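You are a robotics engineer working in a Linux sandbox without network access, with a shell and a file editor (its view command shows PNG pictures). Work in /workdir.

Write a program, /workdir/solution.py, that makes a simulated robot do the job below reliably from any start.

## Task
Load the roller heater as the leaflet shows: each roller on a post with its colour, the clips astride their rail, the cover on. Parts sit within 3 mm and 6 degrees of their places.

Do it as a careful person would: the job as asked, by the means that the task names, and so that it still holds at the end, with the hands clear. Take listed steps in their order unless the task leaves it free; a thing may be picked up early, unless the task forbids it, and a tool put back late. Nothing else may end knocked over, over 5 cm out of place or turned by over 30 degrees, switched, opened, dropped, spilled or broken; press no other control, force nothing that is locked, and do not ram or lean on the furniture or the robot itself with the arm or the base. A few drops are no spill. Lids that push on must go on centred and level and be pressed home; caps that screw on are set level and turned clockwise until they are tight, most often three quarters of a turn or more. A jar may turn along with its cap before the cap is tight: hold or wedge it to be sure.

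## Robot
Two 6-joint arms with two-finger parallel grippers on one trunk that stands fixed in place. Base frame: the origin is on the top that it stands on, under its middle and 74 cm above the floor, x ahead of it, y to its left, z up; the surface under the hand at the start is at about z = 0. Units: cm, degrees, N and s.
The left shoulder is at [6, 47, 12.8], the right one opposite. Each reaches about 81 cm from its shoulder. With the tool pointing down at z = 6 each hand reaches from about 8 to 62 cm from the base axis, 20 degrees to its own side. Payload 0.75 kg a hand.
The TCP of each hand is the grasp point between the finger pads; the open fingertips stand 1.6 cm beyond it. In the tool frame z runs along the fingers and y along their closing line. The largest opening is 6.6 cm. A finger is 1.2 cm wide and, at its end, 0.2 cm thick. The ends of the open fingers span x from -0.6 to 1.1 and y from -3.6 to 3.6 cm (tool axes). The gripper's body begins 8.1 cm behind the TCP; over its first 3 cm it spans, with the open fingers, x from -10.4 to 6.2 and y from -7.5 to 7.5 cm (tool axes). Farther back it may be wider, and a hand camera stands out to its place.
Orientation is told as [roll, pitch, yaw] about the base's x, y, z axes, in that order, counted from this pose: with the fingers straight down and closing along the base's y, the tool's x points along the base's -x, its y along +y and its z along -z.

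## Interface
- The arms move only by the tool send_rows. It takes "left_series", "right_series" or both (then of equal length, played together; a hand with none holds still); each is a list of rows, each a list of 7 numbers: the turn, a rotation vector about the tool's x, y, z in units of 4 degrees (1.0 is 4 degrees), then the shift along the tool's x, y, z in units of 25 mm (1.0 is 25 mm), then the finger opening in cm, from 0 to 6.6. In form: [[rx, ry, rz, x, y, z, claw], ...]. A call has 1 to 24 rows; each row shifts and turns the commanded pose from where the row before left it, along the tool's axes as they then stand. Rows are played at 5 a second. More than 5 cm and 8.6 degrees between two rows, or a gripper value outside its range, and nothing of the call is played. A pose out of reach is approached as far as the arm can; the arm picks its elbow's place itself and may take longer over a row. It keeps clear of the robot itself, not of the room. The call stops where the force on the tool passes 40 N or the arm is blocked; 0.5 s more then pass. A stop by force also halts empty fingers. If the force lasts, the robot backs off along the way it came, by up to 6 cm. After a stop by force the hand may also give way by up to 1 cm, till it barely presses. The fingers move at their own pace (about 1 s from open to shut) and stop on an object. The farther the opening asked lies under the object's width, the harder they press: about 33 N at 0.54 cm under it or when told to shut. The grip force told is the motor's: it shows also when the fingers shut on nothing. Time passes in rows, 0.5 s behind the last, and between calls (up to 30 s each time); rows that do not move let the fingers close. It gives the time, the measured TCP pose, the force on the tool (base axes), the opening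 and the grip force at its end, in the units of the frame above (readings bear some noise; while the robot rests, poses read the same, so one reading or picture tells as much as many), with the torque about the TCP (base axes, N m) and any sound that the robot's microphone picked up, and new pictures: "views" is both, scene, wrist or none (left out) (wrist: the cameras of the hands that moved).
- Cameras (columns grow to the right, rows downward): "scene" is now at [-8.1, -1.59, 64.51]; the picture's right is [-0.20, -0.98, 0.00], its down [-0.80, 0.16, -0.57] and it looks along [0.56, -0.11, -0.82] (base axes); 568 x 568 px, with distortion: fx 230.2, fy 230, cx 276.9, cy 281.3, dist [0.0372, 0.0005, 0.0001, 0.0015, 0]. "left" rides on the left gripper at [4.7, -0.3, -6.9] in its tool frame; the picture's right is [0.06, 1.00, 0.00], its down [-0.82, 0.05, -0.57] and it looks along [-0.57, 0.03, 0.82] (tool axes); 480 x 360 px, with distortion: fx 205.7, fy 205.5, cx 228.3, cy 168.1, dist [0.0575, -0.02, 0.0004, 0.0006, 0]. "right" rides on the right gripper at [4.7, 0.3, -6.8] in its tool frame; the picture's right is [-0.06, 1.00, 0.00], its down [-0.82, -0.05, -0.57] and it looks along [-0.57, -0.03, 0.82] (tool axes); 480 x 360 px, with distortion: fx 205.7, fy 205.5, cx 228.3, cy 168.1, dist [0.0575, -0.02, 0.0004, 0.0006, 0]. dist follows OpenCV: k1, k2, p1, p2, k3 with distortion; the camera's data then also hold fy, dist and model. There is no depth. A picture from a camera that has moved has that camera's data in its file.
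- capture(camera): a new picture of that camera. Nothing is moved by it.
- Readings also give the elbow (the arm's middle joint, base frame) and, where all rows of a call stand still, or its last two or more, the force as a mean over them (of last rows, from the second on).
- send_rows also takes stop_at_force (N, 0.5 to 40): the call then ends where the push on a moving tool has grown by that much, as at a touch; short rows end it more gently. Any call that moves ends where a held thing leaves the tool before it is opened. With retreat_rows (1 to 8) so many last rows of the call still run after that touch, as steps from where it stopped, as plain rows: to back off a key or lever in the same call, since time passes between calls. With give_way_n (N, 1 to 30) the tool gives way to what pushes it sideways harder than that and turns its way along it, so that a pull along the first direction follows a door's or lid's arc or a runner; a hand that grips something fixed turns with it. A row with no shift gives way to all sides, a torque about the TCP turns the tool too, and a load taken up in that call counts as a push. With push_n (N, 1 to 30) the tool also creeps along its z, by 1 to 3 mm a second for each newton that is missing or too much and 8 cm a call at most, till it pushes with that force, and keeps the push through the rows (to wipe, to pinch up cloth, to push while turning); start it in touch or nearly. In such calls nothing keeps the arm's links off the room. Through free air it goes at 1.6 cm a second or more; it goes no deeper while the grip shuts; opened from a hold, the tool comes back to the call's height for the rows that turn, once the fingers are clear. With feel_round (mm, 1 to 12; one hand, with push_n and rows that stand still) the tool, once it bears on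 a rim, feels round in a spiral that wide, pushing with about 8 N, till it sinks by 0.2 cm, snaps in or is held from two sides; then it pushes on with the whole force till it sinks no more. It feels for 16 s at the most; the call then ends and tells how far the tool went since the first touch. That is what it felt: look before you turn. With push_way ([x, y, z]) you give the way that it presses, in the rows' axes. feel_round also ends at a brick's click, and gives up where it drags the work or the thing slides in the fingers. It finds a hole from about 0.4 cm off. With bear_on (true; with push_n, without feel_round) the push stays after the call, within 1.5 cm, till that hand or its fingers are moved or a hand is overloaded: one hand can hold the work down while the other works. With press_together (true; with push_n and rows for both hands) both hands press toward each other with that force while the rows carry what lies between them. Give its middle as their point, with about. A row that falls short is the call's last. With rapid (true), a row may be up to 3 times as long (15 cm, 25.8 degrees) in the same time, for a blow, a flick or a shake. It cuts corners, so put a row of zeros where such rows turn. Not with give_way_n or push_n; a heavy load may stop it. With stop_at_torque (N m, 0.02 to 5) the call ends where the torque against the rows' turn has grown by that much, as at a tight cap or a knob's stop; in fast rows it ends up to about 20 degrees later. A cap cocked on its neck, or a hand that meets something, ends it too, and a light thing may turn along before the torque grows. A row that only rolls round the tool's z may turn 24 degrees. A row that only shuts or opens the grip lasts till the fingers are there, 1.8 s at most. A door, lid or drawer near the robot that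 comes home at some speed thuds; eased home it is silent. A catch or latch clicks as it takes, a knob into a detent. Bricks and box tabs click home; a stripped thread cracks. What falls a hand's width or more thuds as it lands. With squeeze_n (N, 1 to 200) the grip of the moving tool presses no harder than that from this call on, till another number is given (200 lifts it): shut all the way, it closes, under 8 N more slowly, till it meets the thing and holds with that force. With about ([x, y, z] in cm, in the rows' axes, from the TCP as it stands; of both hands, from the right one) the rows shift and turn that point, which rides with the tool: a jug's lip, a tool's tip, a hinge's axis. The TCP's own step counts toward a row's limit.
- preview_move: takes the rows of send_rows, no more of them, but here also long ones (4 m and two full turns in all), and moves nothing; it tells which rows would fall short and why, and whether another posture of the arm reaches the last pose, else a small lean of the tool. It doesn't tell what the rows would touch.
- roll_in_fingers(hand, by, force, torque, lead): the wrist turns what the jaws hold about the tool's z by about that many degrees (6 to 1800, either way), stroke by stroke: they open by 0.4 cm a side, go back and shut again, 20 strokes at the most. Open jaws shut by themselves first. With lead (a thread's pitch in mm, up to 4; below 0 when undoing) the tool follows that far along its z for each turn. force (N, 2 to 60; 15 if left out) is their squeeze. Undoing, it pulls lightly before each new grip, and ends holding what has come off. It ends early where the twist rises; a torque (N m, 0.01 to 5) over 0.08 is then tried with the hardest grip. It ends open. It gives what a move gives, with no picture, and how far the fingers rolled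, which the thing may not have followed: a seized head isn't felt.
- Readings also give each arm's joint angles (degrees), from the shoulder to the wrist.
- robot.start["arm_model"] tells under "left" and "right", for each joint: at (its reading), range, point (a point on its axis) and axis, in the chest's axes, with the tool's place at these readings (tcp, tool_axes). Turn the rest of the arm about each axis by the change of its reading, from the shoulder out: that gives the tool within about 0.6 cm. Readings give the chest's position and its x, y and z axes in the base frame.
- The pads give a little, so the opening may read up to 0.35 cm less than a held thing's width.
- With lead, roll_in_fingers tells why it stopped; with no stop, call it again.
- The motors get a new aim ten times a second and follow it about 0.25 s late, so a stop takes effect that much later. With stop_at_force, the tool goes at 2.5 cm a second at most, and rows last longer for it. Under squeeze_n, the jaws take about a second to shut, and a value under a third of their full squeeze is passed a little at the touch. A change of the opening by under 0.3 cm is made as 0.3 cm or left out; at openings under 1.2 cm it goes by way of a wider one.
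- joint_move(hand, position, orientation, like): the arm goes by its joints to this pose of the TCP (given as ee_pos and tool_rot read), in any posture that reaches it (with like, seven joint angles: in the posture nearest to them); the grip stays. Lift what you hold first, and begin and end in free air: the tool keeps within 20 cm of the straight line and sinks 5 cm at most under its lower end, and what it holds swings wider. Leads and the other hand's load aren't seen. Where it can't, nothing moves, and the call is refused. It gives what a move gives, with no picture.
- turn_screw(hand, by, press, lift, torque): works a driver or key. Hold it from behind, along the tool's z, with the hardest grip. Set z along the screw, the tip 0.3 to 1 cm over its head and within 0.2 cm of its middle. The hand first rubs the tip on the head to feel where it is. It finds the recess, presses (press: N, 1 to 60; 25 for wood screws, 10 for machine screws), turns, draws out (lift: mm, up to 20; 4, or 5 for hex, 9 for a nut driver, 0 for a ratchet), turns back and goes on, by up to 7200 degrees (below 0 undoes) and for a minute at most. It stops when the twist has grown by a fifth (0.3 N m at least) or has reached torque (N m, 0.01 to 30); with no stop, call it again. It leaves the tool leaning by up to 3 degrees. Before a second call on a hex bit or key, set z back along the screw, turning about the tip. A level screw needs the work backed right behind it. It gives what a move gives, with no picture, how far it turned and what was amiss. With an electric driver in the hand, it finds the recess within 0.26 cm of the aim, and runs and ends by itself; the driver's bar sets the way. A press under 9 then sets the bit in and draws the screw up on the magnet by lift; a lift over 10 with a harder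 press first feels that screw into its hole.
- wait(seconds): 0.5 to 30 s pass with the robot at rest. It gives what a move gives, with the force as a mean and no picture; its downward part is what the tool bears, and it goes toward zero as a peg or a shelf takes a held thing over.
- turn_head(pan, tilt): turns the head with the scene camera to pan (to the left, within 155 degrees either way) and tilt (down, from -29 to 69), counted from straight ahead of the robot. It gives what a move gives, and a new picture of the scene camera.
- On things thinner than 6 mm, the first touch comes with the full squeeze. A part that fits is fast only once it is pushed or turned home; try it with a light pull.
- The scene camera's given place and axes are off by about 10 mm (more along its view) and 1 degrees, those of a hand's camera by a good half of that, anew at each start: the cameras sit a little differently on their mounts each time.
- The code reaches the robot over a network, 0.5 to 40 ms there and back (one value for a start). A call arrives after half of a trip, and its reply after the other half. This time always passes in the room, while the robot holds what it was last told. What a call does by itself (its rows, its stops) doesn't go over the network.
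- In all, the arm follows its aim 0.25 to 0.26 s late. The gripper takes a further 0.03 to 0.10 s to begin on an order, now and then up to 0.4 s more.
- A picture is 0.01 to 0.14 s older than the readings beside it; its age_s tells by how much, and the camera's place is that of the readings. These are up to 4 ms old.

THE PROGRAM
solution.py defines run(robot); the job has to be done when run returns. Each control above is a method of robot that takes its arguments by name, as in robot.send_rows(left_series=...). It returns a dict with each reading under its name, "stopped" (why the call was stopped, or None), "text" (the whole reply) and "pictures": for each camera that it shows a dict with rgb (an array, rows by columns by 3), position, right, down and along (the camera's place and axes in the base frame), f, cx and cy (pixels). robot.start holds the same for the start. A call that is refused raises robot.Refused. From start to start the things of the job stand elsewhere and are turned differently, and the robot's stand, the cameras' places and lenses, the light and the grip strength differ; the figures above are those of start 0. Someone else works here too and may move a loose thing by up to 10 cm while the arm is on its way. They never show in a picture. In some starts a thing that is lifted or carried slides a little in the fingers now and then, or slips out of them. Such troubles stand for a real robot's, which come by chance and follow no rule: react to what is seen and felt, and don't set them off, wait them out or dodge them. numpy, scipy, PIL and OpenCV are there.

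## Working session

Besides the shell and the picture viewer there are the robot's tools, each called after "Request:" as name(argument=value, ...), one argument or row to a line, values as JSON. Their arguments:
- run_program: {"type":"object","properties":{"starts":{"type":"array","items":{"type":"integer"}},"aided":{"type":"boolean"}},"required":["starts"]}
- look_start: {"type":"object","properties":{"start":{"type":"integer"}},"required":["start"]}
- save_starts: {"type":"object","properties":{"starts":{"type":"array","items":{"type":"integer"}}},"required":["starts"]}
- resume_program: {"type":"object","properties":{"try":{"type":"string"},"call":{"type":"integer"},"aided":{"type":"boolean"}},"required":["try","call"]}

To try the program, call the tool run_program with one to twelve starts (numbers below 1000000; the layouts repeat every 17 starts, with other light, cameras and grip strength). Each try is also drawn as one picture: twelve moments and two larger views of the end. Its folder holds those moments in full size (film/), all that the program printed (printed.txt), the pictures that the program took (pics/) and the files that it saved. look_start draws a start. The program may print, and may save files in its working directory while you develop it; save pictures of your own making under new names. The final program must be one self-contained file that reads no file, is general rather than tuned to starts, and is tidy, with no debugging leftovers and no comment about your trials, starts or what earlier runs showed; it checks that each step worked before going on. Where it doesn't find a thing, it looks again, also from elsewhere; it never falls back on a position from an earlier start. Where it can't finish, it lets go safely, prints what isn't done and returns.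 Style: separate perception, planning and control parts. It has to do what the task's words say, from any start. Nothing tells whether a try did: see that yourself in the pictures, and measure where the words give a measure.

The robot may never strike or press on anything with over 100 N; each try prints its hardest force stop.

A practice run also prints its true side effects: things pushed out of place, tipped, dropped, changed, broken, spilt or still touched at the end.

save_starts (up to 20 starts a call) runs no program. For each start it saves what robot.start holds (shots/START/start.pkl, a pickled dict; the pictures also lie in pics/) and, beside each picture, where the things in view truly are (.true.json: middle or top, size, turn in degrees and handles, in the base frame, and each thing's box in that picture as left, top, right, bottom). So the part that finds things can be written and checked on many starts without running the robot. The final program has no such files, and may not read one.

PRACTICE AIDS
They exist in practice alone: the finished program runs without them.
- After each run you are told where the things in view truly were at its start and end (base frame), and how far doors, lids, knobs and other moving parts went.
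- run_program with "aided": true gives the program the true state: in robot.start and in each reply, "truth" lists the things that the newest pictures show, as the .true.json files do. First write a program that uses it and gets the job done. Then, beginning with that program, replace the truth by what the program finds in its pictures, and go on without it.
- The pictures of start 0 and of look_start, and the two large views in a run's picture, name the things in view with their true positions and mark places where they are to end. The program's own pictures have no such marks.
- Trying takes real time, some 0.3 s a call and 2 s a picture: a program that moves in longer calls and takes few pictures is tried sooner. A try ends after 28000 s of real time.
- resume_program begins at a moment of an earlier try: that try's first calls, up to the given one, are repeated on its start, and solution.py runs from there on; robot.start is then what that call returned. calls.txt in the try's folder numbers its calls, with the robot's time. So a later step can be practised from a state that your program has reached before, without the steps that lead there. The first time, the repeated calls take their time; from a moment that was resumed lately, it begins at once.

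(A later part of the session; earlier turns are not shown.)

```bash
cd /workdir && cat src/80_arm.py; cat dev/trace.py; cat dev/build.sh
```

```text
# =============================================================================
# Control
# =============================================================================

FIRM, SQUEEZE = 26.0, 28.0  # the hardest push and the grip, in newtons


class Setback(Exception):
    """A step did not work; the job takes stock before it goes on."""


def waypoints(start, end):
    """Poses from start to end, each within one row's limits of the one before."""
    change = to_twist(inverse(start) @ end)
    count = int(max(np.degrees(np.linalg.norm(change[:3])) / 8.2, np.linalg.norm(change[3:]) / 4.5)) + 1
    return [start @ from_twist(change * (k + 1) / count) for k in range(count)]


def row(start, end, opening):
    step = to_twist(inverse(start) @ end)
    return np.r_[np.degrees(step[:3]) / 4, step[3:] / 2.5, opening].tolist()


class Arm:
    """Brings one hand to true poses, learning on the way by how much each joint trails its command.

    The bias corrects the sag and the friction that are expected, and is learnt in free air. What
    the joints trail beyond it in contact is strain. The part of the strain that pushes straight
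    down builds up; the rest fades, so that the hand follows a guide.
    """

    GAIN = np.array([0.7, 0.9, 0.7, 0.7, 0.7, 0.7])
    COMPLIANCE = 1 / np.array([80, 250, 250, 45, 45, 10])

    def __init__(self, robot, hand):
        self.robot, self.hand, self.opening = robot, hand, FULLY_OPEN
        reading = read_tool_pose(robot.start, hand)
        self.model = HandModel(hand, inverse(reading) @ read_camera_pose(robot.start["pictures"][hand]))
        self.read(robot.start)
        self.goal, self.heading, self.bias, self.strain = self.tool, np.zeros(6), np.zeros((2, 6)), np.zeros(6)
        self.command = forward_kinematics(hand, self.q + self.trail())
        self.drags, self.loads = [5.0], [0.0]

    @property
    def tool(self):
        return self.model.tool(self.q)

    @property
    def load(self):
        """What bears the hand up, beyond the friction that the readings show on the way down."""
        return self.force[2] - np.median(self.drags[-9:])

    def read(self, reply):
        self.q = inverse_kinematics(self.hand, read_tool_pose(reply, self.hand))
        self.width, self.force = reply[self.hand + "_gripper_width"], np.array(reply[self.hand + "_wrist_force"])

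    def trail(self):
        """By how much the joints trail through weight and friction."""
        reach = np.linalg.norm(self.goal[:2, 3] - shoulder(self.hand)[:2])
        sag, friction = self.bias + [[0, 0.3 - 0.033 * reach, -0.55, 0, -0.2, 0],
                                     [0.12, 0.42 + 0.014 * reach, 0.5, 0.1, 0.24, 0.15]]
        return sag + self.heading * friction

    def learn(self, lag):
        self.bias = self.bias + lag / 2 * [np.ones(6), self.heading]

    def play(self, commands, **options):
        """Send commanded poses as rows."""
        path = [self.command]
        for command in commands:
            path += waypoints(path[-1], command)
        for first in range(0, len(path) - 1, 24):
            piece = path[first:first + 25]
            rows = [row(start, end, self.opening) for start, end in zip(piece, piece[1:])]
            reply = self.robot.send_rows(**{self.hand + "_series": rows}, **options)
            self.command = piece[-1]
            self.read(reply)
            if reply["stopped"] or "out of reach" in reply["text"]:
                self.resume_from(reply)
        astray = to_twist(inverse(self.command) @ read_tool_pose(reply, self.hand))
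        if np.linalg.norm(astray[:3]) > np.radians(12) or np.linalg.norm(astray[3:]) > 7:
            self.resume_from(reply)
        return reply

    def resume_from(self, reply):
        self.command, self.goal = read_tool_pose(reply, self.hand), self.tool
        self.bias, self.strain, self.loads = np.zeros((2, 6)), np.zeros(6), [0.0]
        raise Setback(f"the {self.hand} arm stopped short: {reply['stopped'] or 'out of reach'}")

    def follow(self, goals, point):
        """Move through true poses, leaning about that point of the tool where reach is short. Returns the lag."""
        commands, wanted = [], self.q
        for goal in goals:
            self.goal = within_reach(self.model, goal, apply(goal, point))
            last, wanted = wanted, self.model.joints(self.goal)
            self.heading = np.clip(self.heading + 8 * (wanted - last), -1, 1)
            commands.append(forward_kinematics(self.hand, wanted + self.trail() + self.strain))
        self.play(commands)
        return self.GAIN * (wanted - self.q)

    def miss(self, goal, point):
        """The shift that would bring that point of the tool to where the goal has it."""
        return apply(goal, point) - apply(self.tool, point)

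    def travel(self, goal, point=np.zeros(3)):
        """Swing over to a pose that is clear of everything."""
        self.bias = np.zeros((2, 6))
        poses = swing(self.model, self.goal, within_reach(self.model, goal, apply(goal, point)))
        self.learn(0.5 * self.follow(poses, point))

    def lower(self, goal, point, within=0.15, way_up=Z):
        """Come down on the goal through free air, or until the hand meets something. Returns the height left."""
        for _ in range(16):
            height = -self.miss(goal, point)[2]
            if height < within:
                break
            step = min(height, max(0.7, 0.55 * (height - 0.5)))
            lag = self.follow([shifted(goal, (height - step) * way_up)], point)
            if self.load > 6:
                break
            self.learn(lag)
            if height + self.miss(goal, point)[2] > 0.45:
                self.drags.append(self.force[2])
        return -self.miss(goal, point)[2]

    def press(self, goal, point, force):
        """Go down toward the goal along a guide, until it takes that force. Returns the height left."""
        lever = np.array([apply(self.model.tool(self.q + step) - self.tool, point)[2] for step in np.eye(6)])
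        give = self.COMPLIANCE * lever / (self.COMPLIANCE @ lever ** 2)
        for _ in range(25):
            height = -self.miss(goal, point)[2]
            if height < 0.12 or self.loads[-1] > force or np.linalg.norm(self.force) > 34:
                break
            step = min(height, np.interp(self.loads[-1], (2, 7), (0.7, 0.35)))
            lag = self.follow([shifted(goal, (height - step) * Z)], point)
            push = give * (lever @ self.strain)
            self.strain = push + 0.7 * (self.strain - push) + lag
            self.loads.append(self.load)
        return -self.miss(goal, point)[2]

    def relax(self):
        """Stop pressing, and stay where the hand has got to."""
        self.goal, self.heading, self.strain, self.loads = self.tool, np.zeros(6), np.zeros(6), [0.0]
        self.follow([self.goal], np.zeros(3))

    def rise(self, height, point=np.zeros(3)):
        """Go straight up, gently at first, until that point of the tool is at the height."""
        start = self.goal
        for _ in range(3):
            low = apply(self.tool, point)[2]
            if low > height - 0.5:
                return
            heights = np.r_[low + 0.1, low + 0.35, np.linspace(low, height, int((height - low) / 1.2) + 2)[1:]]
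            self.learn(self.follow([shifted(start, rise * Z) for rise in heights - apply(start, point)[2]], point))

    def set_fingers(self, opening):
        self.opening = min(opening, FULLY_OPEN)
        self.play([self.command] * 2, squeeze_n=SQUEEZE)

    def picture(self):
        return self.play([self.command], views="wrist")["pictures"][self.hand]

    def look(self):
        picture = self.picture()
        return self.model.view(picture, self.q, self.width)




# ---- dev tracing (not part of the final file) ----
import pickle as _pk, traceback as _tb, time as _time
_OUT = []
_CALLS = []
def _log(*a): _OUT.append('%4d ' % len(_CALLS) + ' '.join(str(x) for x in a))
def _r(v, n=2): return '[' + ' '.join('%.*f' % (n, x) for x in np.ravel(v)) + ']'
def _tw(T): x = to_twist(T); return _r(np.degrees(x[:3]), 1) + _r(x[3:])
class _Proxy:
    def __init__(s, r): s._r = r; s.start = r.start; s.Refused = r.Refused; s.last = r.start; s.truth = r.start.get('truth')
    def __getattr__(s, name):
        def call(**kw):
            try: rep = getattr(s._r, name)(**kw)
            except s.Refused as e:
                _log('REFUSED', name, e); _CALLS.append((name, kw, str(e))); raise
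            _CALLS.append((name, kw, _strip(rep))); s.last = rep
            if rep.get('pictures') and rep.get('truth'): s.truth = rep['truth']
            if rep.get('stopped'): _log('STOPPED', rep['stopped'])
            return rep
        return call
def _strip(rep):
    out = {k: v for k, v in rep.items() if k not in ('arm_model',)}
    out['pictures'] = {c: {k: v for k, v in p.items() if k != 'rgb'} for c, p in (rep.get('pictures') or {}).items()}
    return out
def _wrap(owner, name, after=None, before=None):
    f = owner[name] if isinstance(owner, dict) else getattr(owner, name, None)
    if f is None: return
    def g(*a, **k):
        if before: before(*a, **k)
        out = f(*a, **k)
        if after: after(out, *a, **k)
        return out
    if isinstance(owner, dict): owner[name] = g
    else: setattr(owner, name, g)
_FITS = []
def _fitlog(what, fit, guess):
    if fit is None: return _log('   ', what, 'NONE')
    _FITS.append((len(_CALLS), what, fit)) if globals().get('_KEEP') else None
    _log('   ', what, '%d/%d' % (fit.support, fit.expected), 's%.2f' % getattr(fit, 'score', 0), 'at', _r(fit.pose[:3, 3]), 'yaw %.1f tilt %.1f' % (yaw_of(fit.pose), tilt_of(fit.pose)),
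         'd', _tw(inverse(guess) @ fit.pose) if guess is not None else '', 'sd', _r(np.sqrt(np.diag(fit.covariance)[3:])))
_depth = [0]
def _nested(name, label):
    f = globals()[name]
    def g(*a, **k):
        _depth[0] += 1
        try: out = f(*a, **k)
        finally: _depth[0] -= 1
        if not _depth[0]: label(out, *a, **k)
        return out
    globals()[name] = g
_nested('fit_part', lambda o, v, kind, guess, *a, **k: _fitlog('fit ' + kind.name, o, guess))
_nested('find_part', lambda o, v, kind, guess, *a, **k: _fitlog('find ' + kind.name, o, guess))
_nested('find_seated', lambda o, v, kind, guess, *a, **k: _fitlog('fit ' + kind.name, o, guess))
_nested('fit_heater', lambda o, v, l, guess, *a, **k: _fitlog('fit heater', o, guess))
_nested('find_heater', lambda o, v, l, near=None, *a, **k: _fitlog('find heater', o, near))
_nested('find_standing', lambda o, v, kind: o and _log('    standing', kind.name, *[_r(T[:2, 3], 1) + '%.2f' % d for T, d in o]))
_nested('find_held', lambda o, v, kind, tool, grasp, *a: _fitlog('held ' + kind.name, o, tool @ inverse(grasp.tool)))
_nested('find_fallen', lambda o, v, kind, near, *a: _log('    fallen', kind.name, len(v), 'near', _r(near, 1), None if o is None else (_r(apply(o, kind.shape.middle)), 'z', _r(o[:3, 2]), 'x', _r(o[:3, 0]))))
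_G = globals()
_wrap(_G, 'calibrate', lambda o, m, *a: _log('CALIB', _r(o[1], 1), [_r(x.offsets, 1) for x in m.values()]))
_wrap(Planner, 'next_move', lambda m, *a, **k: _log('PLAN', m and (m.hand, m.part.kind.name, 'held' if isinstance(m.part, Hold) else _r(m.part.middle, 1), 'grasp', [g is m.grasp for g in m.part.grasps].index(True), 'pitch %.0f' % (180 - tilt_of(m.grasp.tool)), 'slot', m.slot, _r(m.place[:3, 3], 1), 'tilt %.0f' % tilt_of(m.place), 'cost %.1f' % m.cost)))
_wrap(Arm, 'follow', lambda o, s, goals, point: _log('      go', s.hand[0], _r(apply(s.tool, point)), 'miss', _r(np.degrees(to_twist(s.goal @ inverse(s.tool))[:3]), 1), _r(s.miss(s.goal, point)), 'b%.1f' % (s.bias[0, 1] + s.heading[1] * s.bias[1, 1]), 'st', _r(s.strain[:5], 1) if s.strain.any() else '', 'F', _r(s.force, 0), 'w', s.width))
_wrap(Arm, 'lower', lambda o, s, goal, point, within=.15, **k: o < within or _log('    lowered', o, 'miss', _r(s.miss(goal, point))))
_wrap(Scout, 'sight_seated', lambda o, s, arm, m: _log('  SITS', m.slot, o is not None and _tw(o)))
_wrap(Arm, 'press', lambda o, s, goal, point, f: _log('    pressed to %.0f N, left %.2f' % (f, o), 'miss', _r(s.miss(goal, point)[:2]), 'load %.0f' % s.loads[-1]))
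_wrap(Arm, 'set_fingers', lambda o, s, op, **k: _log('    fingers', op, '->', s.width))
_wrap(Setback, '__init__', lambda o, s, m='': _log('SETBACK', m))
for _n in ('pick', 'seat', 'put_down', 'survey', 'park', 'locate_heater', 'recover', 'examine', 'check_seated'):
    for _c in (Job, Scout): _wrap(_c, _n, before=lambda *a, _n=_n, **k: _log(' ', _n.upper()))
def print(*a): _log("PRINT", *a) if not str(a[0]).startswith("calls") else __builtins__["print"](*a) if isinstance(__builtins__, dict) else __builtins__.print(*a)
def _restore(job):
    import base64, zlib
    st = _pk.loads(zlib.decompress(base64.b64decode(_STATE)))
    for h, a in job.scout.arms.items():
        for k, v in st[h].items(): setattr(a, k, v)
        for k, v in st[h + 'm'].items(): setattr(a.model, k, v)
    t = job.table; t.heater, t.loaded, t.bare = st['heater'], st['loaded'], st['bare']
    t.loose = [Part(KINDS[k], p, d) for k, p, d in st['loose']]
    if st['hold']:
        k, h, g, o = st['hold']; t.hold = Hold(KINDS[k], h, Grasp(*g), o)
    if st.get('lost'): t.lost = KINDS[st['lost'][0]], st['lost'][1]
    job.scout.out, job.scout.calibrated = st['out'], True
def _prestart(robot):
    if '_STATE' in _G:
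        robot.start = dict(robot.start); robot.start['pictures'] = {h: dict(right=X, down=Y, along=Z, position=0 * X) for h in HANDS}
        _wrap(Job, '__init__', lambda o, s, *a: _restore(s))
_run = run
def run(robot):
    p = _Proxy(robot); t0 = _time.process_time(); _prestart(p)
    try: _run(p)
    except Exception:
        _log(_tb.format_exc()); print(_tb.format_exc()[-600:])
    finally:
        _log('END t', p.last.get('time_s'), 'cpu %.0f' % (_time.process_time() - t0))
        if not globals().get('_KEEP'):
            open('trace.txt', 'w').write('\n'.join(_OUT) + '\n')
            _pk.dump((_strip(robot.start) | {'arm_model': None}, _CALLS), open('calls.pkl', 'wb'))
            print('calls', len(_CALLS), '|', ' | '.join(l.strip()[:90] for l in _OUT if 'SETBACK' in l)[-700:])
#!/bin/bash
cd /workdir; cat src/*.py > solution.py; [ "$1" = final ] || cat dev/trace.py >> solution.py; python3 -c "exec(open('solution.py').read())" && wc -l solution.py
```

```bash
cd /workdir && cat src/90_job.py
```

```text
FINGERTIP = np.array([0.3, 0.0, 1.75])
DECK_POINTS = np.array(list(itertools.product(np.arange(-13, 13.1, 0.5), np.arange(-7, 7.1, 0.5), [DECK_TOP])))


class Scout:
    """Moves the cameras about to find the heater and the parts, one hand over the table at a time."""

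    def __init__(self, robot, table):
        self.robot, self.table, self.out = robot, table, set(HANDS)
        self.arms = {hand: Arm(robot, hand) for hand in HANDS}
        self.models = {hand: arm.model for hand, arm in self.arms.items()}
        self.calibrated, self.heater_lost = False, False

    def park(self, hand):
        arm = self.arms[hand]
        arm.rise(CARRY, FINGERTIP)
        arm.travel(tool_pose((24, 45 * SIDE[hand], 26)))
        self.out.discard(hand)

    def park_both(self):
        for hand in sorted(self.out):
            self.park(hand)

    def take_turn(self, hand):
        for other in self.out - {hand}:
            self.park(other)
        self.out.add(hand)
        return self.arms[hand]

    def look(self, arm):
        view = arm.look()
        if self.calibrated:
            self.table.bare |= looks_like_wood(view, CELLS)
        return view

    def look_from(self, hand, tool):
        arm = self.take_turn(hand)
        arm.opening = FULLY_OPEN
        arm.travel(tool)
        return self.look(arm)

    # ---- The heater ----

    def locate_heater(self):
        """Find the heater with the head's camera, the hands out of the way."""
        self.park_both()
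        for pan, tilt in ((0, 58), (-20, 52), (20, 52), (0, 45)):
            picture = self.robot.turn_head(pan=pan, tilt=tilt)["pictures"]["scene"]
            fit = find_heater(View(picture, read_camera_pose(picture), SCENE_DOUBT), self.table.loaded)
            if fit:
                self.table.heater = on_table(fit.pose)
                return
        raise Setback("the heater is not to be seen")

    def regain_heater(self):
        """Find the heater with the head's camera, then closely with that of an empty hand."""
        self.locate_heater()
        table = self.table
        for hand in (hand for hand in HANDS if not table.hold or hand != table.hold.hand):
            for tool in heater_vantages(self.models[hand], table.heater, 3):
                fit = find_heater(self.look_from(hand, tool), table.loaded, table.heater, 5, 15)
                if fit:
                    table.heater, self.heater_lost = on_table(fit.pose), False
                    return
        raise Setback("the hands' cameras did not find the heater")

    def calibrate(self):
        """Learn where the cameras sit and how far the joints' readings are off, from views of the heater."""
        table, sightings = self.table, []
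        self.locate_heater()
        for hand, arm in self.arms.items():
            arm.model.reset()
            arm.goal = arm.tool
            if not arm.model.fit_mount(self.robot.start["pictures"][hand], self.robot.start[hand + "_gripper_width"]):
                arm.model.fit_mount(arm.picture(), arm.width)
        for hand in HANDS:
            for tool in heater_vantages(self.models[hand], table.heater, 6):
                fit = find_heater(self.look_from(hand, tool), table.loaded, table.heater, 7, 15)
                if fit:
                    sightings.append((hand, self.arms[hand].q, fit))
        if min(sum(hand == sighting[0] for sighting in sightings) for hand in HANDS) < 4:
            raise Setback("the hands' cameras did not find the heater")
        table.heater, misses = calibrate(self.models, sightings, table.heater)
        for arm in self.arms.values():
            arm.goal, arm.model.doubt = arm.tool, CAMERA_DOUBT
        if misses.max() > 5:
            raise Setback("the views of the heater disagree")
        self.calibrated = True

    def sight_heater(self, view, loaded):
        """Make sure that the heater still is where it was. Returns its pose as this view has it."""
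        table, was = self.table, self.table.heater
        fit = fit_heater(view, loaded, was) or find_heater(view, loaded, was, 12, 35)
        if not fit:
            self.heater_lost = True
            raise Setback("the heater is not where it was")
        table.heater = on_table(fit.pose)
        if apart(table.heater, was) > 1.5:
            raise Setback("the heater has moved")
        return fit.pose

    # ---- The parts ----

    def note_standing(self, view):
        table = self.table
        for kind in table.missing():
            for place, doubt in find_standing(view.without(kind.stuff, table.things()), kind):
                if not table.on_heater(place[:3, 3]):
                    table.note(Part(kind, place, doubt))

    def examine(self, kind, point):
        """Look from several sides for a part that lies any way up near a point. Returns the views."""
        views = [self.look_from(hand, tool) for hand, tool in stations_round(self.models, point)]
        things = self.table.things(self.table.loose)
        place = find_fallen([view.without(kind.stuff, things) for view in views], kind, point, things)
        if place is not None:
            self.table.note(Part(kind, place))
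        for view in views:
            self.note_standing(view)
        return views

    def best_lead(self, views, examined):
        """The (kind, point) at which most views show a missing part's colour that nothing known explains."""
        table, leads = self.table, []
        for kind, view in itertools.product(table.missing(), views):
            view = view.without(kind.stuff, table.things(table.loose))
            leads += [(kind, point) for floor in (FOOT, AMONG_POSTS) for point in find_stains(view, kind, floor)
                      if table.on_heater(point) == (floor == AMONG_POSTS)
                      and all(np.linalg.norm(point - other) > 2.5 for other in examined)]
        return max(leads, key=lambda lead: sum(np.linalg.norm(lead[1] - point) < 3 for _, point in leads), default=None)

    def survey(self):
        """Look over the table, first where a part was lost, until every part that is still needed is known."""
        table, examined = self.table, []
        lost, table.lost = table.lost, None
        views = self.examine(*lost) if lost else []
        for stations in ([], *survey_rounds(self.models)):
            for hand, tool in stations:
                if table.missing():
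                    views.append(self.look_from(hand, tool))
                    self.note_standing(views[-1])
            for _ in range(3):
                lead = self.best_lead(views[-8:], examined)
                if lead:
                    examined.append(lead[1])
                    self.examine(*lead)

    def sight_part(self, arm, part, radius, swing):
        """Look at a loose part again and make sure that it still is where it was."""
        view, was = self.look(arm), part.place
        fit = find_part(view, part.kind, was, radius, swing, self.table.things())
        if not fit:
            self.table.lose(part.kind, was)
            self.note_standing(view)
            raise Setback(f"a {part.kind.name} is not where it was")
        part.seen_at(right_way_up([view], part.kind, fit.pose, 0.6))
        if apart(part.place, was) > 1.0 or part.place[:3, 2] @ was[:3, 2] < 0.9:
            raise Setback(f"a {part.kind.name} has moved")

    def sight_hold(self, arm, hold):
        """Look at the part in the hand. Returns the view with that part masked, or None if it isn't recognised."""
        view, was, kind = self.look(arm), hold.grasp, hold.kind
        if arm.width < 0.4:
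            raise Setback(f"the {kind.name} has slipped out of the hand")
        fit = find_held(view, kind, arm.tool, was, self.table.things())
        if not fit or abs(arm.width - was.width) > 0.4:
            hold.held_by(was._replace(makeshift=True))
            return None
        hold.held_by(was._replace(tool=inverse(fit.pose) @ arm.tool))
        if differ(hold.grasp.tool, was.tool, 0.8, 8):
            raise Setback(f"the {kind.name} has shifted in the hand")
        view.mask(apply(fit.pose, kind.shape.points[kind.shape.stuff != CLEAR]), convex=True)
        return view

    def sight_seated(self, arm, move):
        """How the part sits in the frame of its seat, or None if it isn't to be seen there."""
        table, kind, view = self.table, move.part.kind, self.look(arm)
        fit = kind is not COVER and fit_heater(view, table.loaded | {move.slot}, table.heater)
        heater = fit.pose if fit else table.heater
        fit = find_seated(view, kind, heater @ move.place, [(heater_shape(table.loaded), heater)])
        if not fit and kind is not COVER:
            self.sight_heater(view, table.loaded)
        return inverse(heater @ move.place) @ fit.pose if fit else None


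class Job:
    """Moves the parts one by one, and takes stock after every step.

    unchecked   the move whose part may be on its seat but has not been seen there yet
    felt        how high over its seat that part was felt to stop
    attempt     the tool pose that the present step is meant to reach
    faults      what is amiss with parts that could not be set right, by slot
    """

    def __init__(self, robot):
        self.robot, self.table = robot, Table()
        self.scout = Scout(robot, self.table)
        self.planner = Planner(self.scout.models, self.table)
        self.unchecked, self.felt, self.attempt = None, np.inf, None
        self.repairs, self.faults = Counter(), {}

    # ---- Picking ----

    def grip(self, arm, kind, grasp, place):
        """Come down on a part and close the fingers on it."""
        if arm.lower(place @ grasp.tool, grasp.pinch, way_up=way_up(place @ grasp.tool)) > 0.6:
            raise Setback(f"the fingers did not get down to the {kind.name}")
        arm.set_fingers(0.0)
        if abs(arm.width - grasp.width) > 0.4:
            raise Setback(f"the fingers missed the {kind.name}")
        self.table.hold, self.table.lost = Hold(kind, arm.hand, grasp, place), None

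    def lift(self, arm, hold):
        place = arm.tool @ hold.place
        arm.rise(aloft(hold.kind, place)[2, 3], hold.foot)

    def pick(self, arm, move):
        part, grasp, kind = move.part, move.grasp, move.part.kind
        tool = self.attempt = part.place @ move.pick_turn @ grasp.tool
        over = kind.span(part.place)[1] + 1.0 - apply(tool, FINGERTIP)[2]
        rise = max(CARRY + 1 - apply(tool, FINGERTIP)[2], over + 2)
        arm.opening = grasp.width + PICK_MARGIN
        if tilt_of(tool) > 150:
            arm.travel(shifted(tool, tool[:3, 2] * rise / tool[2, 2]), grasp.pinch)
            self.scout.sight_part(arm, part, 2.0, 12)
        hover = shifted(part.place @ move.pick_turn @ grasp.tool, over * way_up(tool))
        arm.travel(shifted(hover, (rise - over) * Z), grasp.pinch)
        arm.lower(hover, grasp.pinch, within=0.4)
        self.scout.sight_part(arm, part, 1.2, 0)
        self.table.lose(kind, part.place)
        self.grip(arm, kind, grasp, part.place @ move.pick_turn)
        self.lift(arm, self.table.hold)

    # ---- Placing ----

    def let_go(self, arm, margin):
        self.table.hold = None
        arm.set_fingers(arm.width + margin)
        arm.rise(max(CARRY + 1, apply(arm.tool, FINGERTIP)[2] + 4.5), FINGERTIP)

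    def put_down(self, arm, hold, place):
        """Put the held part down on the table."""
        self.attempt = place @ hold.grasp.tool
        arm.travel(aloft(hold.kind, place) @ hold.grasp.tool, hold.foot)
        self.scout.sight_hold(arm, hold)
        arm.lower(shifted(place, 0.6 * Z) @ hold.grasp.tool, hold.foot)
        arm.press(shifted(place, -0.6 * Z) @ hold.grasp.tool, hold.foot, 3)
        arm.relax()
        self.table.note(Part(hold.kind, arm.tool @ hold.place))
        self.let_go(arm, PICK_MARGIN)

    def aim(self, arm, hold, place):
        """Look at the held part and at the heater. Returns the tool's pose with the part in that place."""
        view = self.scout.sight_hold(arm, hold)
        if not view:
            raise Setback(f"the {hold.kind.name} is not in the hand as it should be")
        if hold.kind is COVER:
            view.unveil(apply(self.table.heater, DECK_POINTS))
        return self.scout.sight_heater(view, self.table.loaded) @ place @ hold.grasp.tool

    def enter(self, arm, hold, place):
        """Bring the held part from above onto its post, rail or deck. Returns the tool's pose with the part home."""
        kind = hold.kind
        for _ in range(4):
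            arm.lower(shifted(self.aim(arm, hold, place), (kind.entry + 1.1) * Z), hold.foot, within=0.4)
            home = self.aim(arm, hold, place)
            if np.linalg.norm(arm.miss(home, hold.foot)[:2]) < 0.3:
                for height in (0.6, 0.25):
                    arm.lower(shifted(home, (kind.entry + height) * Z), hold.foot, within=0.25)
                if arm.press(shifted(home, max(kind.entry - 0.9, 0.1) * Z), hold.foot, kind.resistance) < 0.35:
                    return home
                arm.relax()
            arm.rise(place[2, 3] + kind.entry + 3, hold.foot)
        raise Setback(f"the {kind.name} does not go into its place")

    def press_home(self, arm, home, extra):
        """Press the held part down until it takes that much more force than it took to slide, and let go."""
        foot = self.table.hold.foot
        arm.press(shifted(home, 0.35 * Z), foot, FIRM)
        self.felt = arm.press(shifted(home, -0.8 * Z), foot, min(max(arm.loads) + extra, FIRM)) - 0.8
        arm.relax()
        self.let_go(arm, RELEASE_MARGIN)

    def seat(self, arm, hold, move):
        seat = self.table.heater @ move.place
        self.attempt = seat @ hold.grasp.tool
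        arm.travel(aloft(hold.kind, seat) @ hold.grasp.tool, hold.foot)
        self.unchecked, self.felt = move, np.inf
        self.press_home(arm, self.enter(arm, hold, move.place), 6)

    def check_seated(self, move):
        """See that the part that was put in last sits home, and set it right if it doesn't."""
        arm, table, kind = self.scout.take_turn(move.hand), self.table, move.part.kind
        seat = table.heater @ move.place
        if apart(arm.tool, seat @ move.grasp.tool) > 2 or arm.opening < move.grasp.width:
            arm.opening = move.grasp.width + RELEASE_MARGIN
            arm.travel(shifted(seat @ move.grasp.tool, 6.5 * Z), move.grasp.pinch)
        sits = self.scout.sight_seated(arm, move)
        if sits is None:
            self.unchecked = None
            table.lose(kind, seat)
            raise Setback(f"the {kind.name} is not on its seat")
        self.faults.pop(move.slot, None)
        high, lean = (0.7, 1.6 * kind.lean) if self.felt < 0.2 else (0.25, kind.lean)
        if sits[2, 3] > high or tilt_of(sits) > lean:
            self.faults[move.slot] = f"is {sits[2, 3]:.1f} cm high and tilted by {tilt_of(sits):.0f} degrees"
            self.repairs[move.slot] += 1
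        if move.slot not in self.faults or self.repairs[move.slot] > 2:
            table.loaded, self.unchecked = table.loaded | {move.slot}, None
        elif kind is COVER:
            table.loose, self.unchecked = [Part(kind, seat @ sits)], None
        else:
            self.grip(arm, kind, move.grasp, shifted(seat, sits[2, 3] * Z))
            self.press_home(arm, seat @ move.grasp.tool, 12)

    # ---- The whole job ----

    def engaged(self, arm, hold):
        """Whether the held part is on its post or rail already."""
        if not self.unchecked:
            return False
        x, y, z = apply(inverse(self.table.heater @ self.unchecked.place) @ arm.tool, hold.foot)
        return np.hypot(x, y) < 1.0 and z < hold.kind.entry - 0.55

    def recover(self):
        """Find out whether a hand still holds its part, and bring the hands up to where they can move freely."""
        for hand in sorted(self.scout.out):
            arm, hold = self.scout.arms[hand], self.table.hold
            if hold and hold.hand == hand:
                arm.set_fingers(0.0)
                if arm.width < 0.4:
                    self.table.lose(hold.kind, arm.tool @ hold.place, 15)
                elif not self.engaged(arm, hold):
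                    self.unchecked = None
                    self.lift(arm, hold)
                    continue
            if arm.opening == 0:
                self.let_go(arm, RELEASE_MARGIN)
            arm.rise(CARRY + 1, FINGERTIP)

    def move_a_part(self):
        """Pick up the next part, or place the one that is held."""
        table, move = self.table, self.planner.next_move()
        if not move and not table.hold:
            table.loose = []
            raise Setback("no hand can bring the next part to its place")
        arm = self.scout.take_turn(move.hand if move else table.hold.hand)
        if not table.hold:
            self.pick(arm, move)
        elif move and move.slot is not None:
            self.seat(arm, table.hold, move)
        else:
            self.put_down(arm, table.hold, move.place if move else table.hold.origin)

    def advance(self):
        """Take the next step."""
        table, scout = self.table, self.scout
        if not scout.calibrated:
            scout.calibrate()
        elif scout.heater_lost:
            scout.regain_heater()
        elif self.unchecked:
            self.check_seated(self.unchecked)
        elif not table.hold and table.missing() and (table.lost or not table.candidates()):
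            scout.survey()
            if not table.candidates():
                raise Setback("not found: " + ", ".join(kind.name for kind in table.missing()))
        else:
            self.move_a_part()

    def work(self):
        """Take steps until the heater is loaded or the steps lead nowhere."""
        setbacks, steps, shaken = Counter(), 0, False
        while self.table.open_slots() and steps < 50 and max(setbacks.values(), default=0) < 5:
            done, steps, self.attempt = len(self.table.loaded), steps + 1, None
            try:
                if shaken:
                    self.recover()
                    shaken = False
                self.advance()
            except (Setback, self.robot.Refused) as setback:
                print(setback)
                setbacks[str(setback)] += 1
                self.table.mishaps += [] if self.attempt is None else [self.attempt]
                shaken = True
            if len(self.table.loaded) > done:
                setbacks, steps = Counter(), 0

    def wind_up(self):
        """Put down what is still held, take the hands clear, and tell what isn't done."""
        for _ in range(4):
            try:
                self.recover()
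                hold = self.table.hold
                if hold:
                    self.put_down(self.scout.take_turn(hold.hand), hold, hold.origin)
                self.scout.park_both()
                break
            except (Setback, self.robot.Refused) as setback:
                print(setback)
        for kind, count in self.table.needed().items():
            print(f"not done: {count} x {kind.name} not in place")
        for slot, fault in self.faults.items():
            print(f"not done: a {SLOTS[slot][0].name} {fault}")


def run(robot):
    job = Job(robot)
    try:
        job.work()
    finally:
        job.wind_up()
```

```bash
cd /workdir && cat src/60_table.py src/55_calib.py; cat tmp/xp.py; cat tmp/x2.py; cat tmp/p2.py
```

```text
# ---- What is known of the table ---------------------------------------------

CELLS = np.stack(np.meshgrid(np.arange(0, 60, 0.5), np.arange(-60, 60, 0.5), [0.0]), -1)[:, :, 0]
AMONG_POSTS = 7.0  # about the height at which a part lies that has fallen on the heater

# Obstacles are rounded upright prisms: x, y, yaw, half x, half y, radius, top.
ROBOT = [(0, 0, 0, 0, 0, 5.3, 5.0), (-2, 0, 0, 0, 0, 3.5, 70.0),
         *((*shoulder(hand)[:2], 0, 0, 0, radius, top) for hand in HANDS for radius, top in ((10.5, 1.5), (7, 18)))]


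def prisms_of(blocks, place):
    return [(*place[:2, 3], yaw_of(place), half_x, half_y, radius, place[2, 3] + top)
            for half_x, half_y, radius, top in blocks]


def bulk_of(kind, place):
    if tilt_of(place) < 1:
        return prisms_of(kind.blocks, place)
    corners = kind.corners(place)
    middle, size, yaw = cv2.minAreaRect(corners[:, :2].astype(np.float32))
    return [(*middle, yaw, size[0] / 2, size[1] / 2, 0, corners[:, 2].max())]


def clearance(points, prisms):
    """How far each point lies outside the nearest prism."""
    gap = np.full(points.shape[:-1], 20.0)
    for x, y, yaw, half_x, half_y, radius, top in prisms:
        out = np.abs((points[..., :2] - (x, y)) @ turn(2, yaw)[:2, :2]) - (half_x, half_y)
        aside = np.hypot(*np.moveaxis(np.maximum(out, 0), -1, 0)) + np.minimum(out.max(-1), 0) - radius
        gap = np.minimum(gap, np.maximum(aside, points[..., 2] - top))
    return gap


class Part:
    """A loose part. One that is seen nearly upright is taken to stand."""

    def __init__(self, kind, place, doubt=0.0):
        self.kind, self.grasps = kind, kind.grasps
        self.seen_at(place, doubt)

    def seen_at(self, place, doubt=0.0):
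        self.middle, self.doubt = apply(place, self.kind.shape.middle), doubt
        if tilt_of(place) < self.kind.lean + 2:
            place = upright(*(self.middle - self.kind.shape.middle[2] * Z), yaw_of(place))
        self.place = place


class Hold:
    """A part in a hand, and the pose that it came from. Its place and foot are in the tool's frame."""

    def __init__(self, kind, hand, grasp, origin):
        self.kind, self.hand, self.origin = kind, hand, origin
        self.held_by(grasp)

    def held_by(self, grasp):
        self.grasp, self.grasps, self.place = grasp, [grasp], inverse(grasp.tool)
        self.foot = self.place[:3, 3]


class Table:
    """The heater, its loaded slots, the parts that are loose or in a hand, and where the table is bare.

    lost      the kind of the part that went missing last, and the point at which to look for it
    mishaps   the tool poses at which picking or placing has gone wrong
    """

    def __init__(self):
        self.heater, self.loaded, self.loose, self.hold = None, frozenset(), [], None
        self.lost, self.mishaps, self.bare = None, [], np.zeros(CELLS.shape[:2], bool)

    def seat(self, slot):
        return self.heater @ SLOTS[slot][1]

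    def open_slots(self):
        """The empty slots of the leaflet's first unfinished step."""
        empty = [slot for slot in range(len(SLOTS)) if slot not in self.loaded]
        return [slot for slot in empty if SLOTS[slot][0] is SLOTS[empty[0]][0]]

    def needed(self):
        return Counter(kind for slot, (kind, _) in enumerate(SLOTS) if slot not in self.loaded)

    def missing(self):
        """The kinds of which fewer parts are known than are still needed."""
        return list(self.needed() - Counter(part.kind for part in self.loose))

    def on_heater(self, point):
        return (np.abs(apply(inverse(self.heater), point)[:2]) < (13.5, 7.5)).all()

    def strays(self):
        return [part for part in self.loose if self.on_heater(part.middle)]

    def candidates(self):
        """The parts that may go next: the one in the hand, any that lie on the heater, else all of the step."""
        parts = [part for part in self.loose if part.kind is SLOTS[self.open_slots()[0]][0]]
        return [self.hold] if self.hold else [part for part in parts if part in self.strays()] or parts

    def note(self, part):
        """Enter a part, unless a better sighting has one there."""
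        same = [other for other in self.loose if np.linalg.norm(other.middle - part.middle) < 2.0]
        if all(other.doubt >= part.doubt for other in same):
            self.loose = [other for other in self.loose if other not in same] + [part]

    def lose(self, kind, place, radius=0.0):
        """A part is gone from that place, and others within the radius may have been knocked."""
        point = apply(place, kind.shape.middle)
        point[2] = (AMONG_POSTS if self.on_heater(point) else FOOT) + kind.shows_at
        self.loose, self.lost = [part for part in self.loose if apart(part.place, place) > radius], (kind, point)

    def things(self, parts=()):
        """The heater and these parts, each as (shape, pose)."""
        return [(heater_shape(self.loaded), self.heater), *((part.kind.shape, part.place) for part in parts)]

    def prisms(self, without=(), also_loaded=()):
        prisms = [*ROBOT, *prisms_of([(13.5, 7.5, 0, DECK_TOP)], self.heater),
                  *prisms_of([(0.3, 6.1, 0, RAIL_TOP)], self.heater @ upright(RAIL_X, 0))]
        for slot, (kind, _) in enumerate(SLOTS):
            if slot in self.loaded or slot in also_loaded:
                prisms += bulk_of(kind, self.seat(slot))
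            elif kind.round:
                prisms += prisms_of([(0, 0, POST_RADIUS[kind.stuff], POST_TOP - DECK_TOP)], self.seat(slot))
        for part in self.loose:
            if part not in without:
                prisms += bulk_of(part.kind, part.place)
        return prisms

    def is_bare(self, points):
        cells = ((points[..., :2] - CELLS[0, 0, :2]) / 0.5).round().astype(int)
        column, line = np.moveaxis(np.clip(cells, 0, np.array(CELLS.shape[1::-1]) - 1), -1, 0)
        return self.bare[line, column]


# ---- Calibration ------------------------------------------------------------

OFFSET_DOUBT = np.array([1.2, 1.2, 1.2, 4.0, 4.0, 4.0])
SLACK_DOUBT = np.r_[np.radians([0.3] * 3), [0.1] * 3]
CAMERA_DOUBT = spread(0.25, 0.1)
UNCALIBRATED_DOUBT = spread(4.0, 1.2)
SCENE_DOUBT = spread(1.0, (0.7, 0.7, 1.2))


class HandModel:
    """Where a hand and its camera truly are, given the joints' readings."""

    def __init__(self, hand, mount):
        self.hand, self.mount = hand, mount
        self.reset()

    def reset(self):
        self.offsets, self.slack, self.doubt = np.zeros(6), np.eye(4), UNCALIBRATED_DOUBT

    def tool(self, q):
        return forward_kinematics(self.hand, q + self.offsets) @ self.slack

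    def joints(self, tool):
        return inverse_kinematics(self.hand, tool @ inverse(self.slack)) - self.offsets

    def view(self, picture, q, opening):
        tool = self.tool(q)
        view = View(picture, tool @ self.mount, self.doubt)
        for side in (-1, 1):
            view.mask(apply(tool, finger_outline(side, opening)))
        return view

    def fit_mount(self, picture, opening):
        """Find the camera's place on the hand from the fingers' outline. Tells whether it did."""
        view, shape = View(picture, self.mount, spread(0.4, (0.35, 0.35, 0.6))), finger_shape(opening)
        points, normals, _ = shape.outline(view.eye)
        shifts = np.array(list(itertools.product(np.arange(-1.7, 1.71, 0.13), repeat=3)))[:, None]
        dark = cv2.GaussianBlur(ramp(view.rgb.max(2), 100, 50), (0, 0), 1.5)
        inside, outside = (view.sample(dark, view.project(shifts + points[::2] + k * normals[::2]))
                           for k in (-0.1, 0.1))
        guess = pose(p=shifts[(inside - outside).mean(1).argmax(), 0])
        fit = Fit(view, shape, guess, spread(0.01, 0.05), (8, 5, 3, 2.5))
        if fit.good(70, 0.7):
            self.mount = inverse(fit.pose) @ self.mount
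        return fit.good(70, 0.7)


def calibrate(models, sightings, heater):
    """Fit the joints' offsets to sightings (hand, readings, fit) of the heater.

    Returns the heater's pose and how badly each sighting disagrees, in standard deviations.
    """
    seen, scales = [], []
    for _, _, fit in sightings:
        seen.append(inverse(fit.view.camera) @ fit.pose)
        carry = adjoint(inverse(seen[-1]))
        covariance = np.linalg.inv(fit.information + 1e-3 * np.eye(6)) + carry @ CAMERA_DOUBT @ carry.T
        scales.append(np.linalg.inv(np.linalg.cholesky(covariance)))

    def misses(x):
        for hand, values in zip(HANDS, x[3:].reshape(2, 12)):
            models[hand].offsets, models[hand].slack = values[:6] * OFFSET_DOUBT, from_twist(values[6:] * SLACK_DOUBT)
        place = upright(x[0], x[1], 0, x[2])
        rows = [scale @ to_twist(inverse(models[hand].tool(q) @ models[hand].mount @ T) @ place)
                for (hand, q, _), T, scale in zip(sightings, seen, scales)]
        return np.concatenate([*rows, x[3:]])

    x = least_squares(misses, np.r_[heater[:2, 3], yaw_of(heater), np.zeros(24)], max_nfev=12).x
    return upright(x[0], x[1], 0, x[2]), np.linalg.norm(misses(x)[:-24].reshape(-1, 6), axis=1)


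def _press(self, goal, point, force, along=None):
    def slope(measure):
        return np.array([measure(self.model.tool(self.q + step)) - measure(self.tool) for step in np.eye(6)])
    lever = slope(lambda T: apply(T, point)[2])
    give = self.COMPLIANCE * lever / (self.COMPLIANCE @ lever ** 2)
    def way(d): return (self.model.joints(shifted(goal, 0.1*d)) - self.model.joints(goal))*10
    up = way(Z); side = way(along) if along is not None else 0*up
    steer = getattr(self,'steer',0.0)
    push = -lever @ (self.strain - steer*side); rest = self.strain + give*push - steer*side
    for _ in range(60):
        height = -self.miss(goal, point)[2]
        if height < 0.08 or self.loads[-1] > force or np.linalg.norm(self.force) > 34:
            break
        target = shifted(goal, (height - min(height, 0.2)) * Z)
        lag = self.follow([target], point)
        short = -self.miss(target, point)[2]
        push += 1.2*short
        rest = 0.7*rest + lag + self.GAIN*up*short
        if along is not None:
            e = self.miss(goal, point) @ along; moved = max(height + self.miss(goal, point)[2], 0)
            steer += _KI*e*min(moved/0.2,1)*max(push,0.4)
            _log('        y %.2f z %.2f push %.2f steer %.2f load %.0f' % (-e, apply(self.tool,point)[2]-5.1, push, steer, self.load))
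        self.strain = rest - give*push + steer*side
        self.loads.append(7.5*push)
    self.steer = steer
    return -self.miss(goal, point)[2]
_KI=1.0
Arm.press=_press
_relax0=Arm.relax
def _relax(s): s.steer=0.0; _relax0(s)
Arm.relax=_relax
class _Done(BaseException): pass
_run2=_run
def _run(p):
    try: _run2(p)
    except _Done: pass
Job.wind_up=lambda s: None
def _peek(self,arm,hold,move,home,label):
    t=self.table; view=arm.look(); fit=find_held(view,CLIP,arm.tool,hold.grasp,t.things())
    if not fit: return _log('PEEK',label,'no clip')
    view.mask(apply(fit.pose, CLIP.shape.points), convex=True)
    h=Fit(view,heater_shape(t.loaded),t.heater,spread((.3,.3,1.5),.3),(12,8,5,4,3))
    _log('PEEK',label,'%d/%d'%(h.support,h.expected),'clip in seat',_tw(inverse(h.pose@move.place)@fit.pose),'heater',_tw(inverse(t.heater)@h.pose),'in hand',_tw(inverse(arm.tool@hold.place)@fit.pose),'tool',_r((inverse(t.heater@move.place)[:3,:3])@-arm.miss(home,hold.foot)))
def _approach(self,arm,hold,move,dy):
    t=self.table; kind=hold.kind; seat=t.heater@move.place
    arm.travel(aloft(hold.kind, seat) @ hold.grasp.tool, hold.foot)
    arm.lower(shifted(self.aim(arm, hold, move.place), (kind.entry + 1.1) * Z), hold.foot, within=0.4)
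    along=seat[:3,1]; home = shifted(self.aim(arm, hold, move.place),dy*along)
    for height in (0.6, 0.25): arm.lower(shifted(home, (kind.entry + height) * Z), hold.foot, within=0.25)
    return home,along
def _exp(self, arm, hold, move):
    home,along=_approach(self,arm,hold,move,.22); foot=hold.foot
    peek=lambda l: _peek(self,arm,hold,move,home,l)
    arm.press(shifted(home,1.1*Z),foot,26,along); peek('1.1')
    arm.press(shifted(home,.2*Z),foot,max(arm.loads)+6,along); peek('stuck'); arm.relax()
    axis=np.cross(along,Z)
    for dy,dz,amp in ((-.5,0,3),(-.5,0,5),(-.5,.5,5),(0,.7,5),(-.6,-.5,5)):
        base=arm.tool; pivot=apply(base,foot); base=turned_about(base,home[:3,:3]@base[:3,:3].T,pivot)
        goals=[shifted(turned_about(base,Rotation.from_rotvec(np.radians(a)*axis).as_matrix(),pivot),dy*along+dz*Z) for a in [amp/2,amp,0,-amp,0,amp,0,-amp,0,amp,0,-amp,0,amp,0,-amp,0,amp,0,-amp,-amp/2,0]]
        arm.follow(goals,foot); arm.relax(); peek('rocked %s'%((dy,dz,amp),))
    self.let_go(arm,RELEASE_MARGIN); self.scout.sight_seated(arm,move)
    raise _Done
Job.seat=_exp
import sys; sys.path.insert(0,'dev')
from load import *
NM=dict(zip(KINDS,('large','medium','small','clip','cover')))
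def setup(s):
    r=shot(s); T=truth(s); t=Table(); t.heater=upright(*T[0]['centre'][:2],0,T[0]['yaw'])
    models={h:HandModel(h,inverse(read_tool_pose(r,h))@read_camera_pose(r['pictures'][h])) for h in HANDS}
    for k in KINDS:
        for a in T:
            if NM[k] in a['name']: t.loose.append(Part(k,upright(*a['centre'][:2],a['foot_top_z'][0],a['yaw'])))
    p=r['pictures']['scene']; t.bare=cv2.morphologyEx(looks_like_wood(View(p,read_camera_pose(p),SCENE_DOUBT),CELLS).astype(np.uint8),cv2.MORPH_CLOSE,np.ones((3,3)))>0
    return t,models
def lean(model,kind,place,g):
    T=aloft(kind,place); tool=T@g.tool; L=within_reach(model,tool,T[:3,3]); return kind.span(L@inverse(g.tool))[0]
def sim(t,models,until=15):
    P=Planner(models,t); out=[]; n=0
    while len(t.loaded)<until:
        m=P.next_move(); n+=1
        if m is None or n>60: out.append('STUCK %s'%t.open_slots()); break
        k=m.part.kind
        if not t.hold:
            t.loose.remove(m.part); t.hold=Hold(k,m.hand,m.grasp,m.part.place@m.pick_turn); low=lean(models[m.hand],k,t.hold.origin,m.grasp); pc=m.cost; continue
        pl=m.place if m.slot is None else t.heater@m.place; low=min(low,lean(models[m.hand],k,pl,m.grasp))
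        out.append('%s%s:%.0f%s/%.1f%s'%(m.hand[0],m.slot if m.slot is not None else '(%d,%d,t%.0f)'%(*m.place[:2,3],tilt_of(m.place)),180-tilt_of(m.grasp.tool),'m'*m.grasp.makeshift,pc,' LOW%.1f'%low if low<12.3 else ''))
        t.hold=None
        if m.slot is None: t.loose.append(Part(k,m.place))
        else: t.loaded|={m.slot}
    return out
if __name__=='__main__':
  for s in map(int,sys.argv[1:]):
    t,models=setup(s); t0=time.time(); n=len(t.loose); out=sim(t,models)
    print(s,n,'%.0fs'%(time.time()-t0),' '.join(out),flush=True)
```

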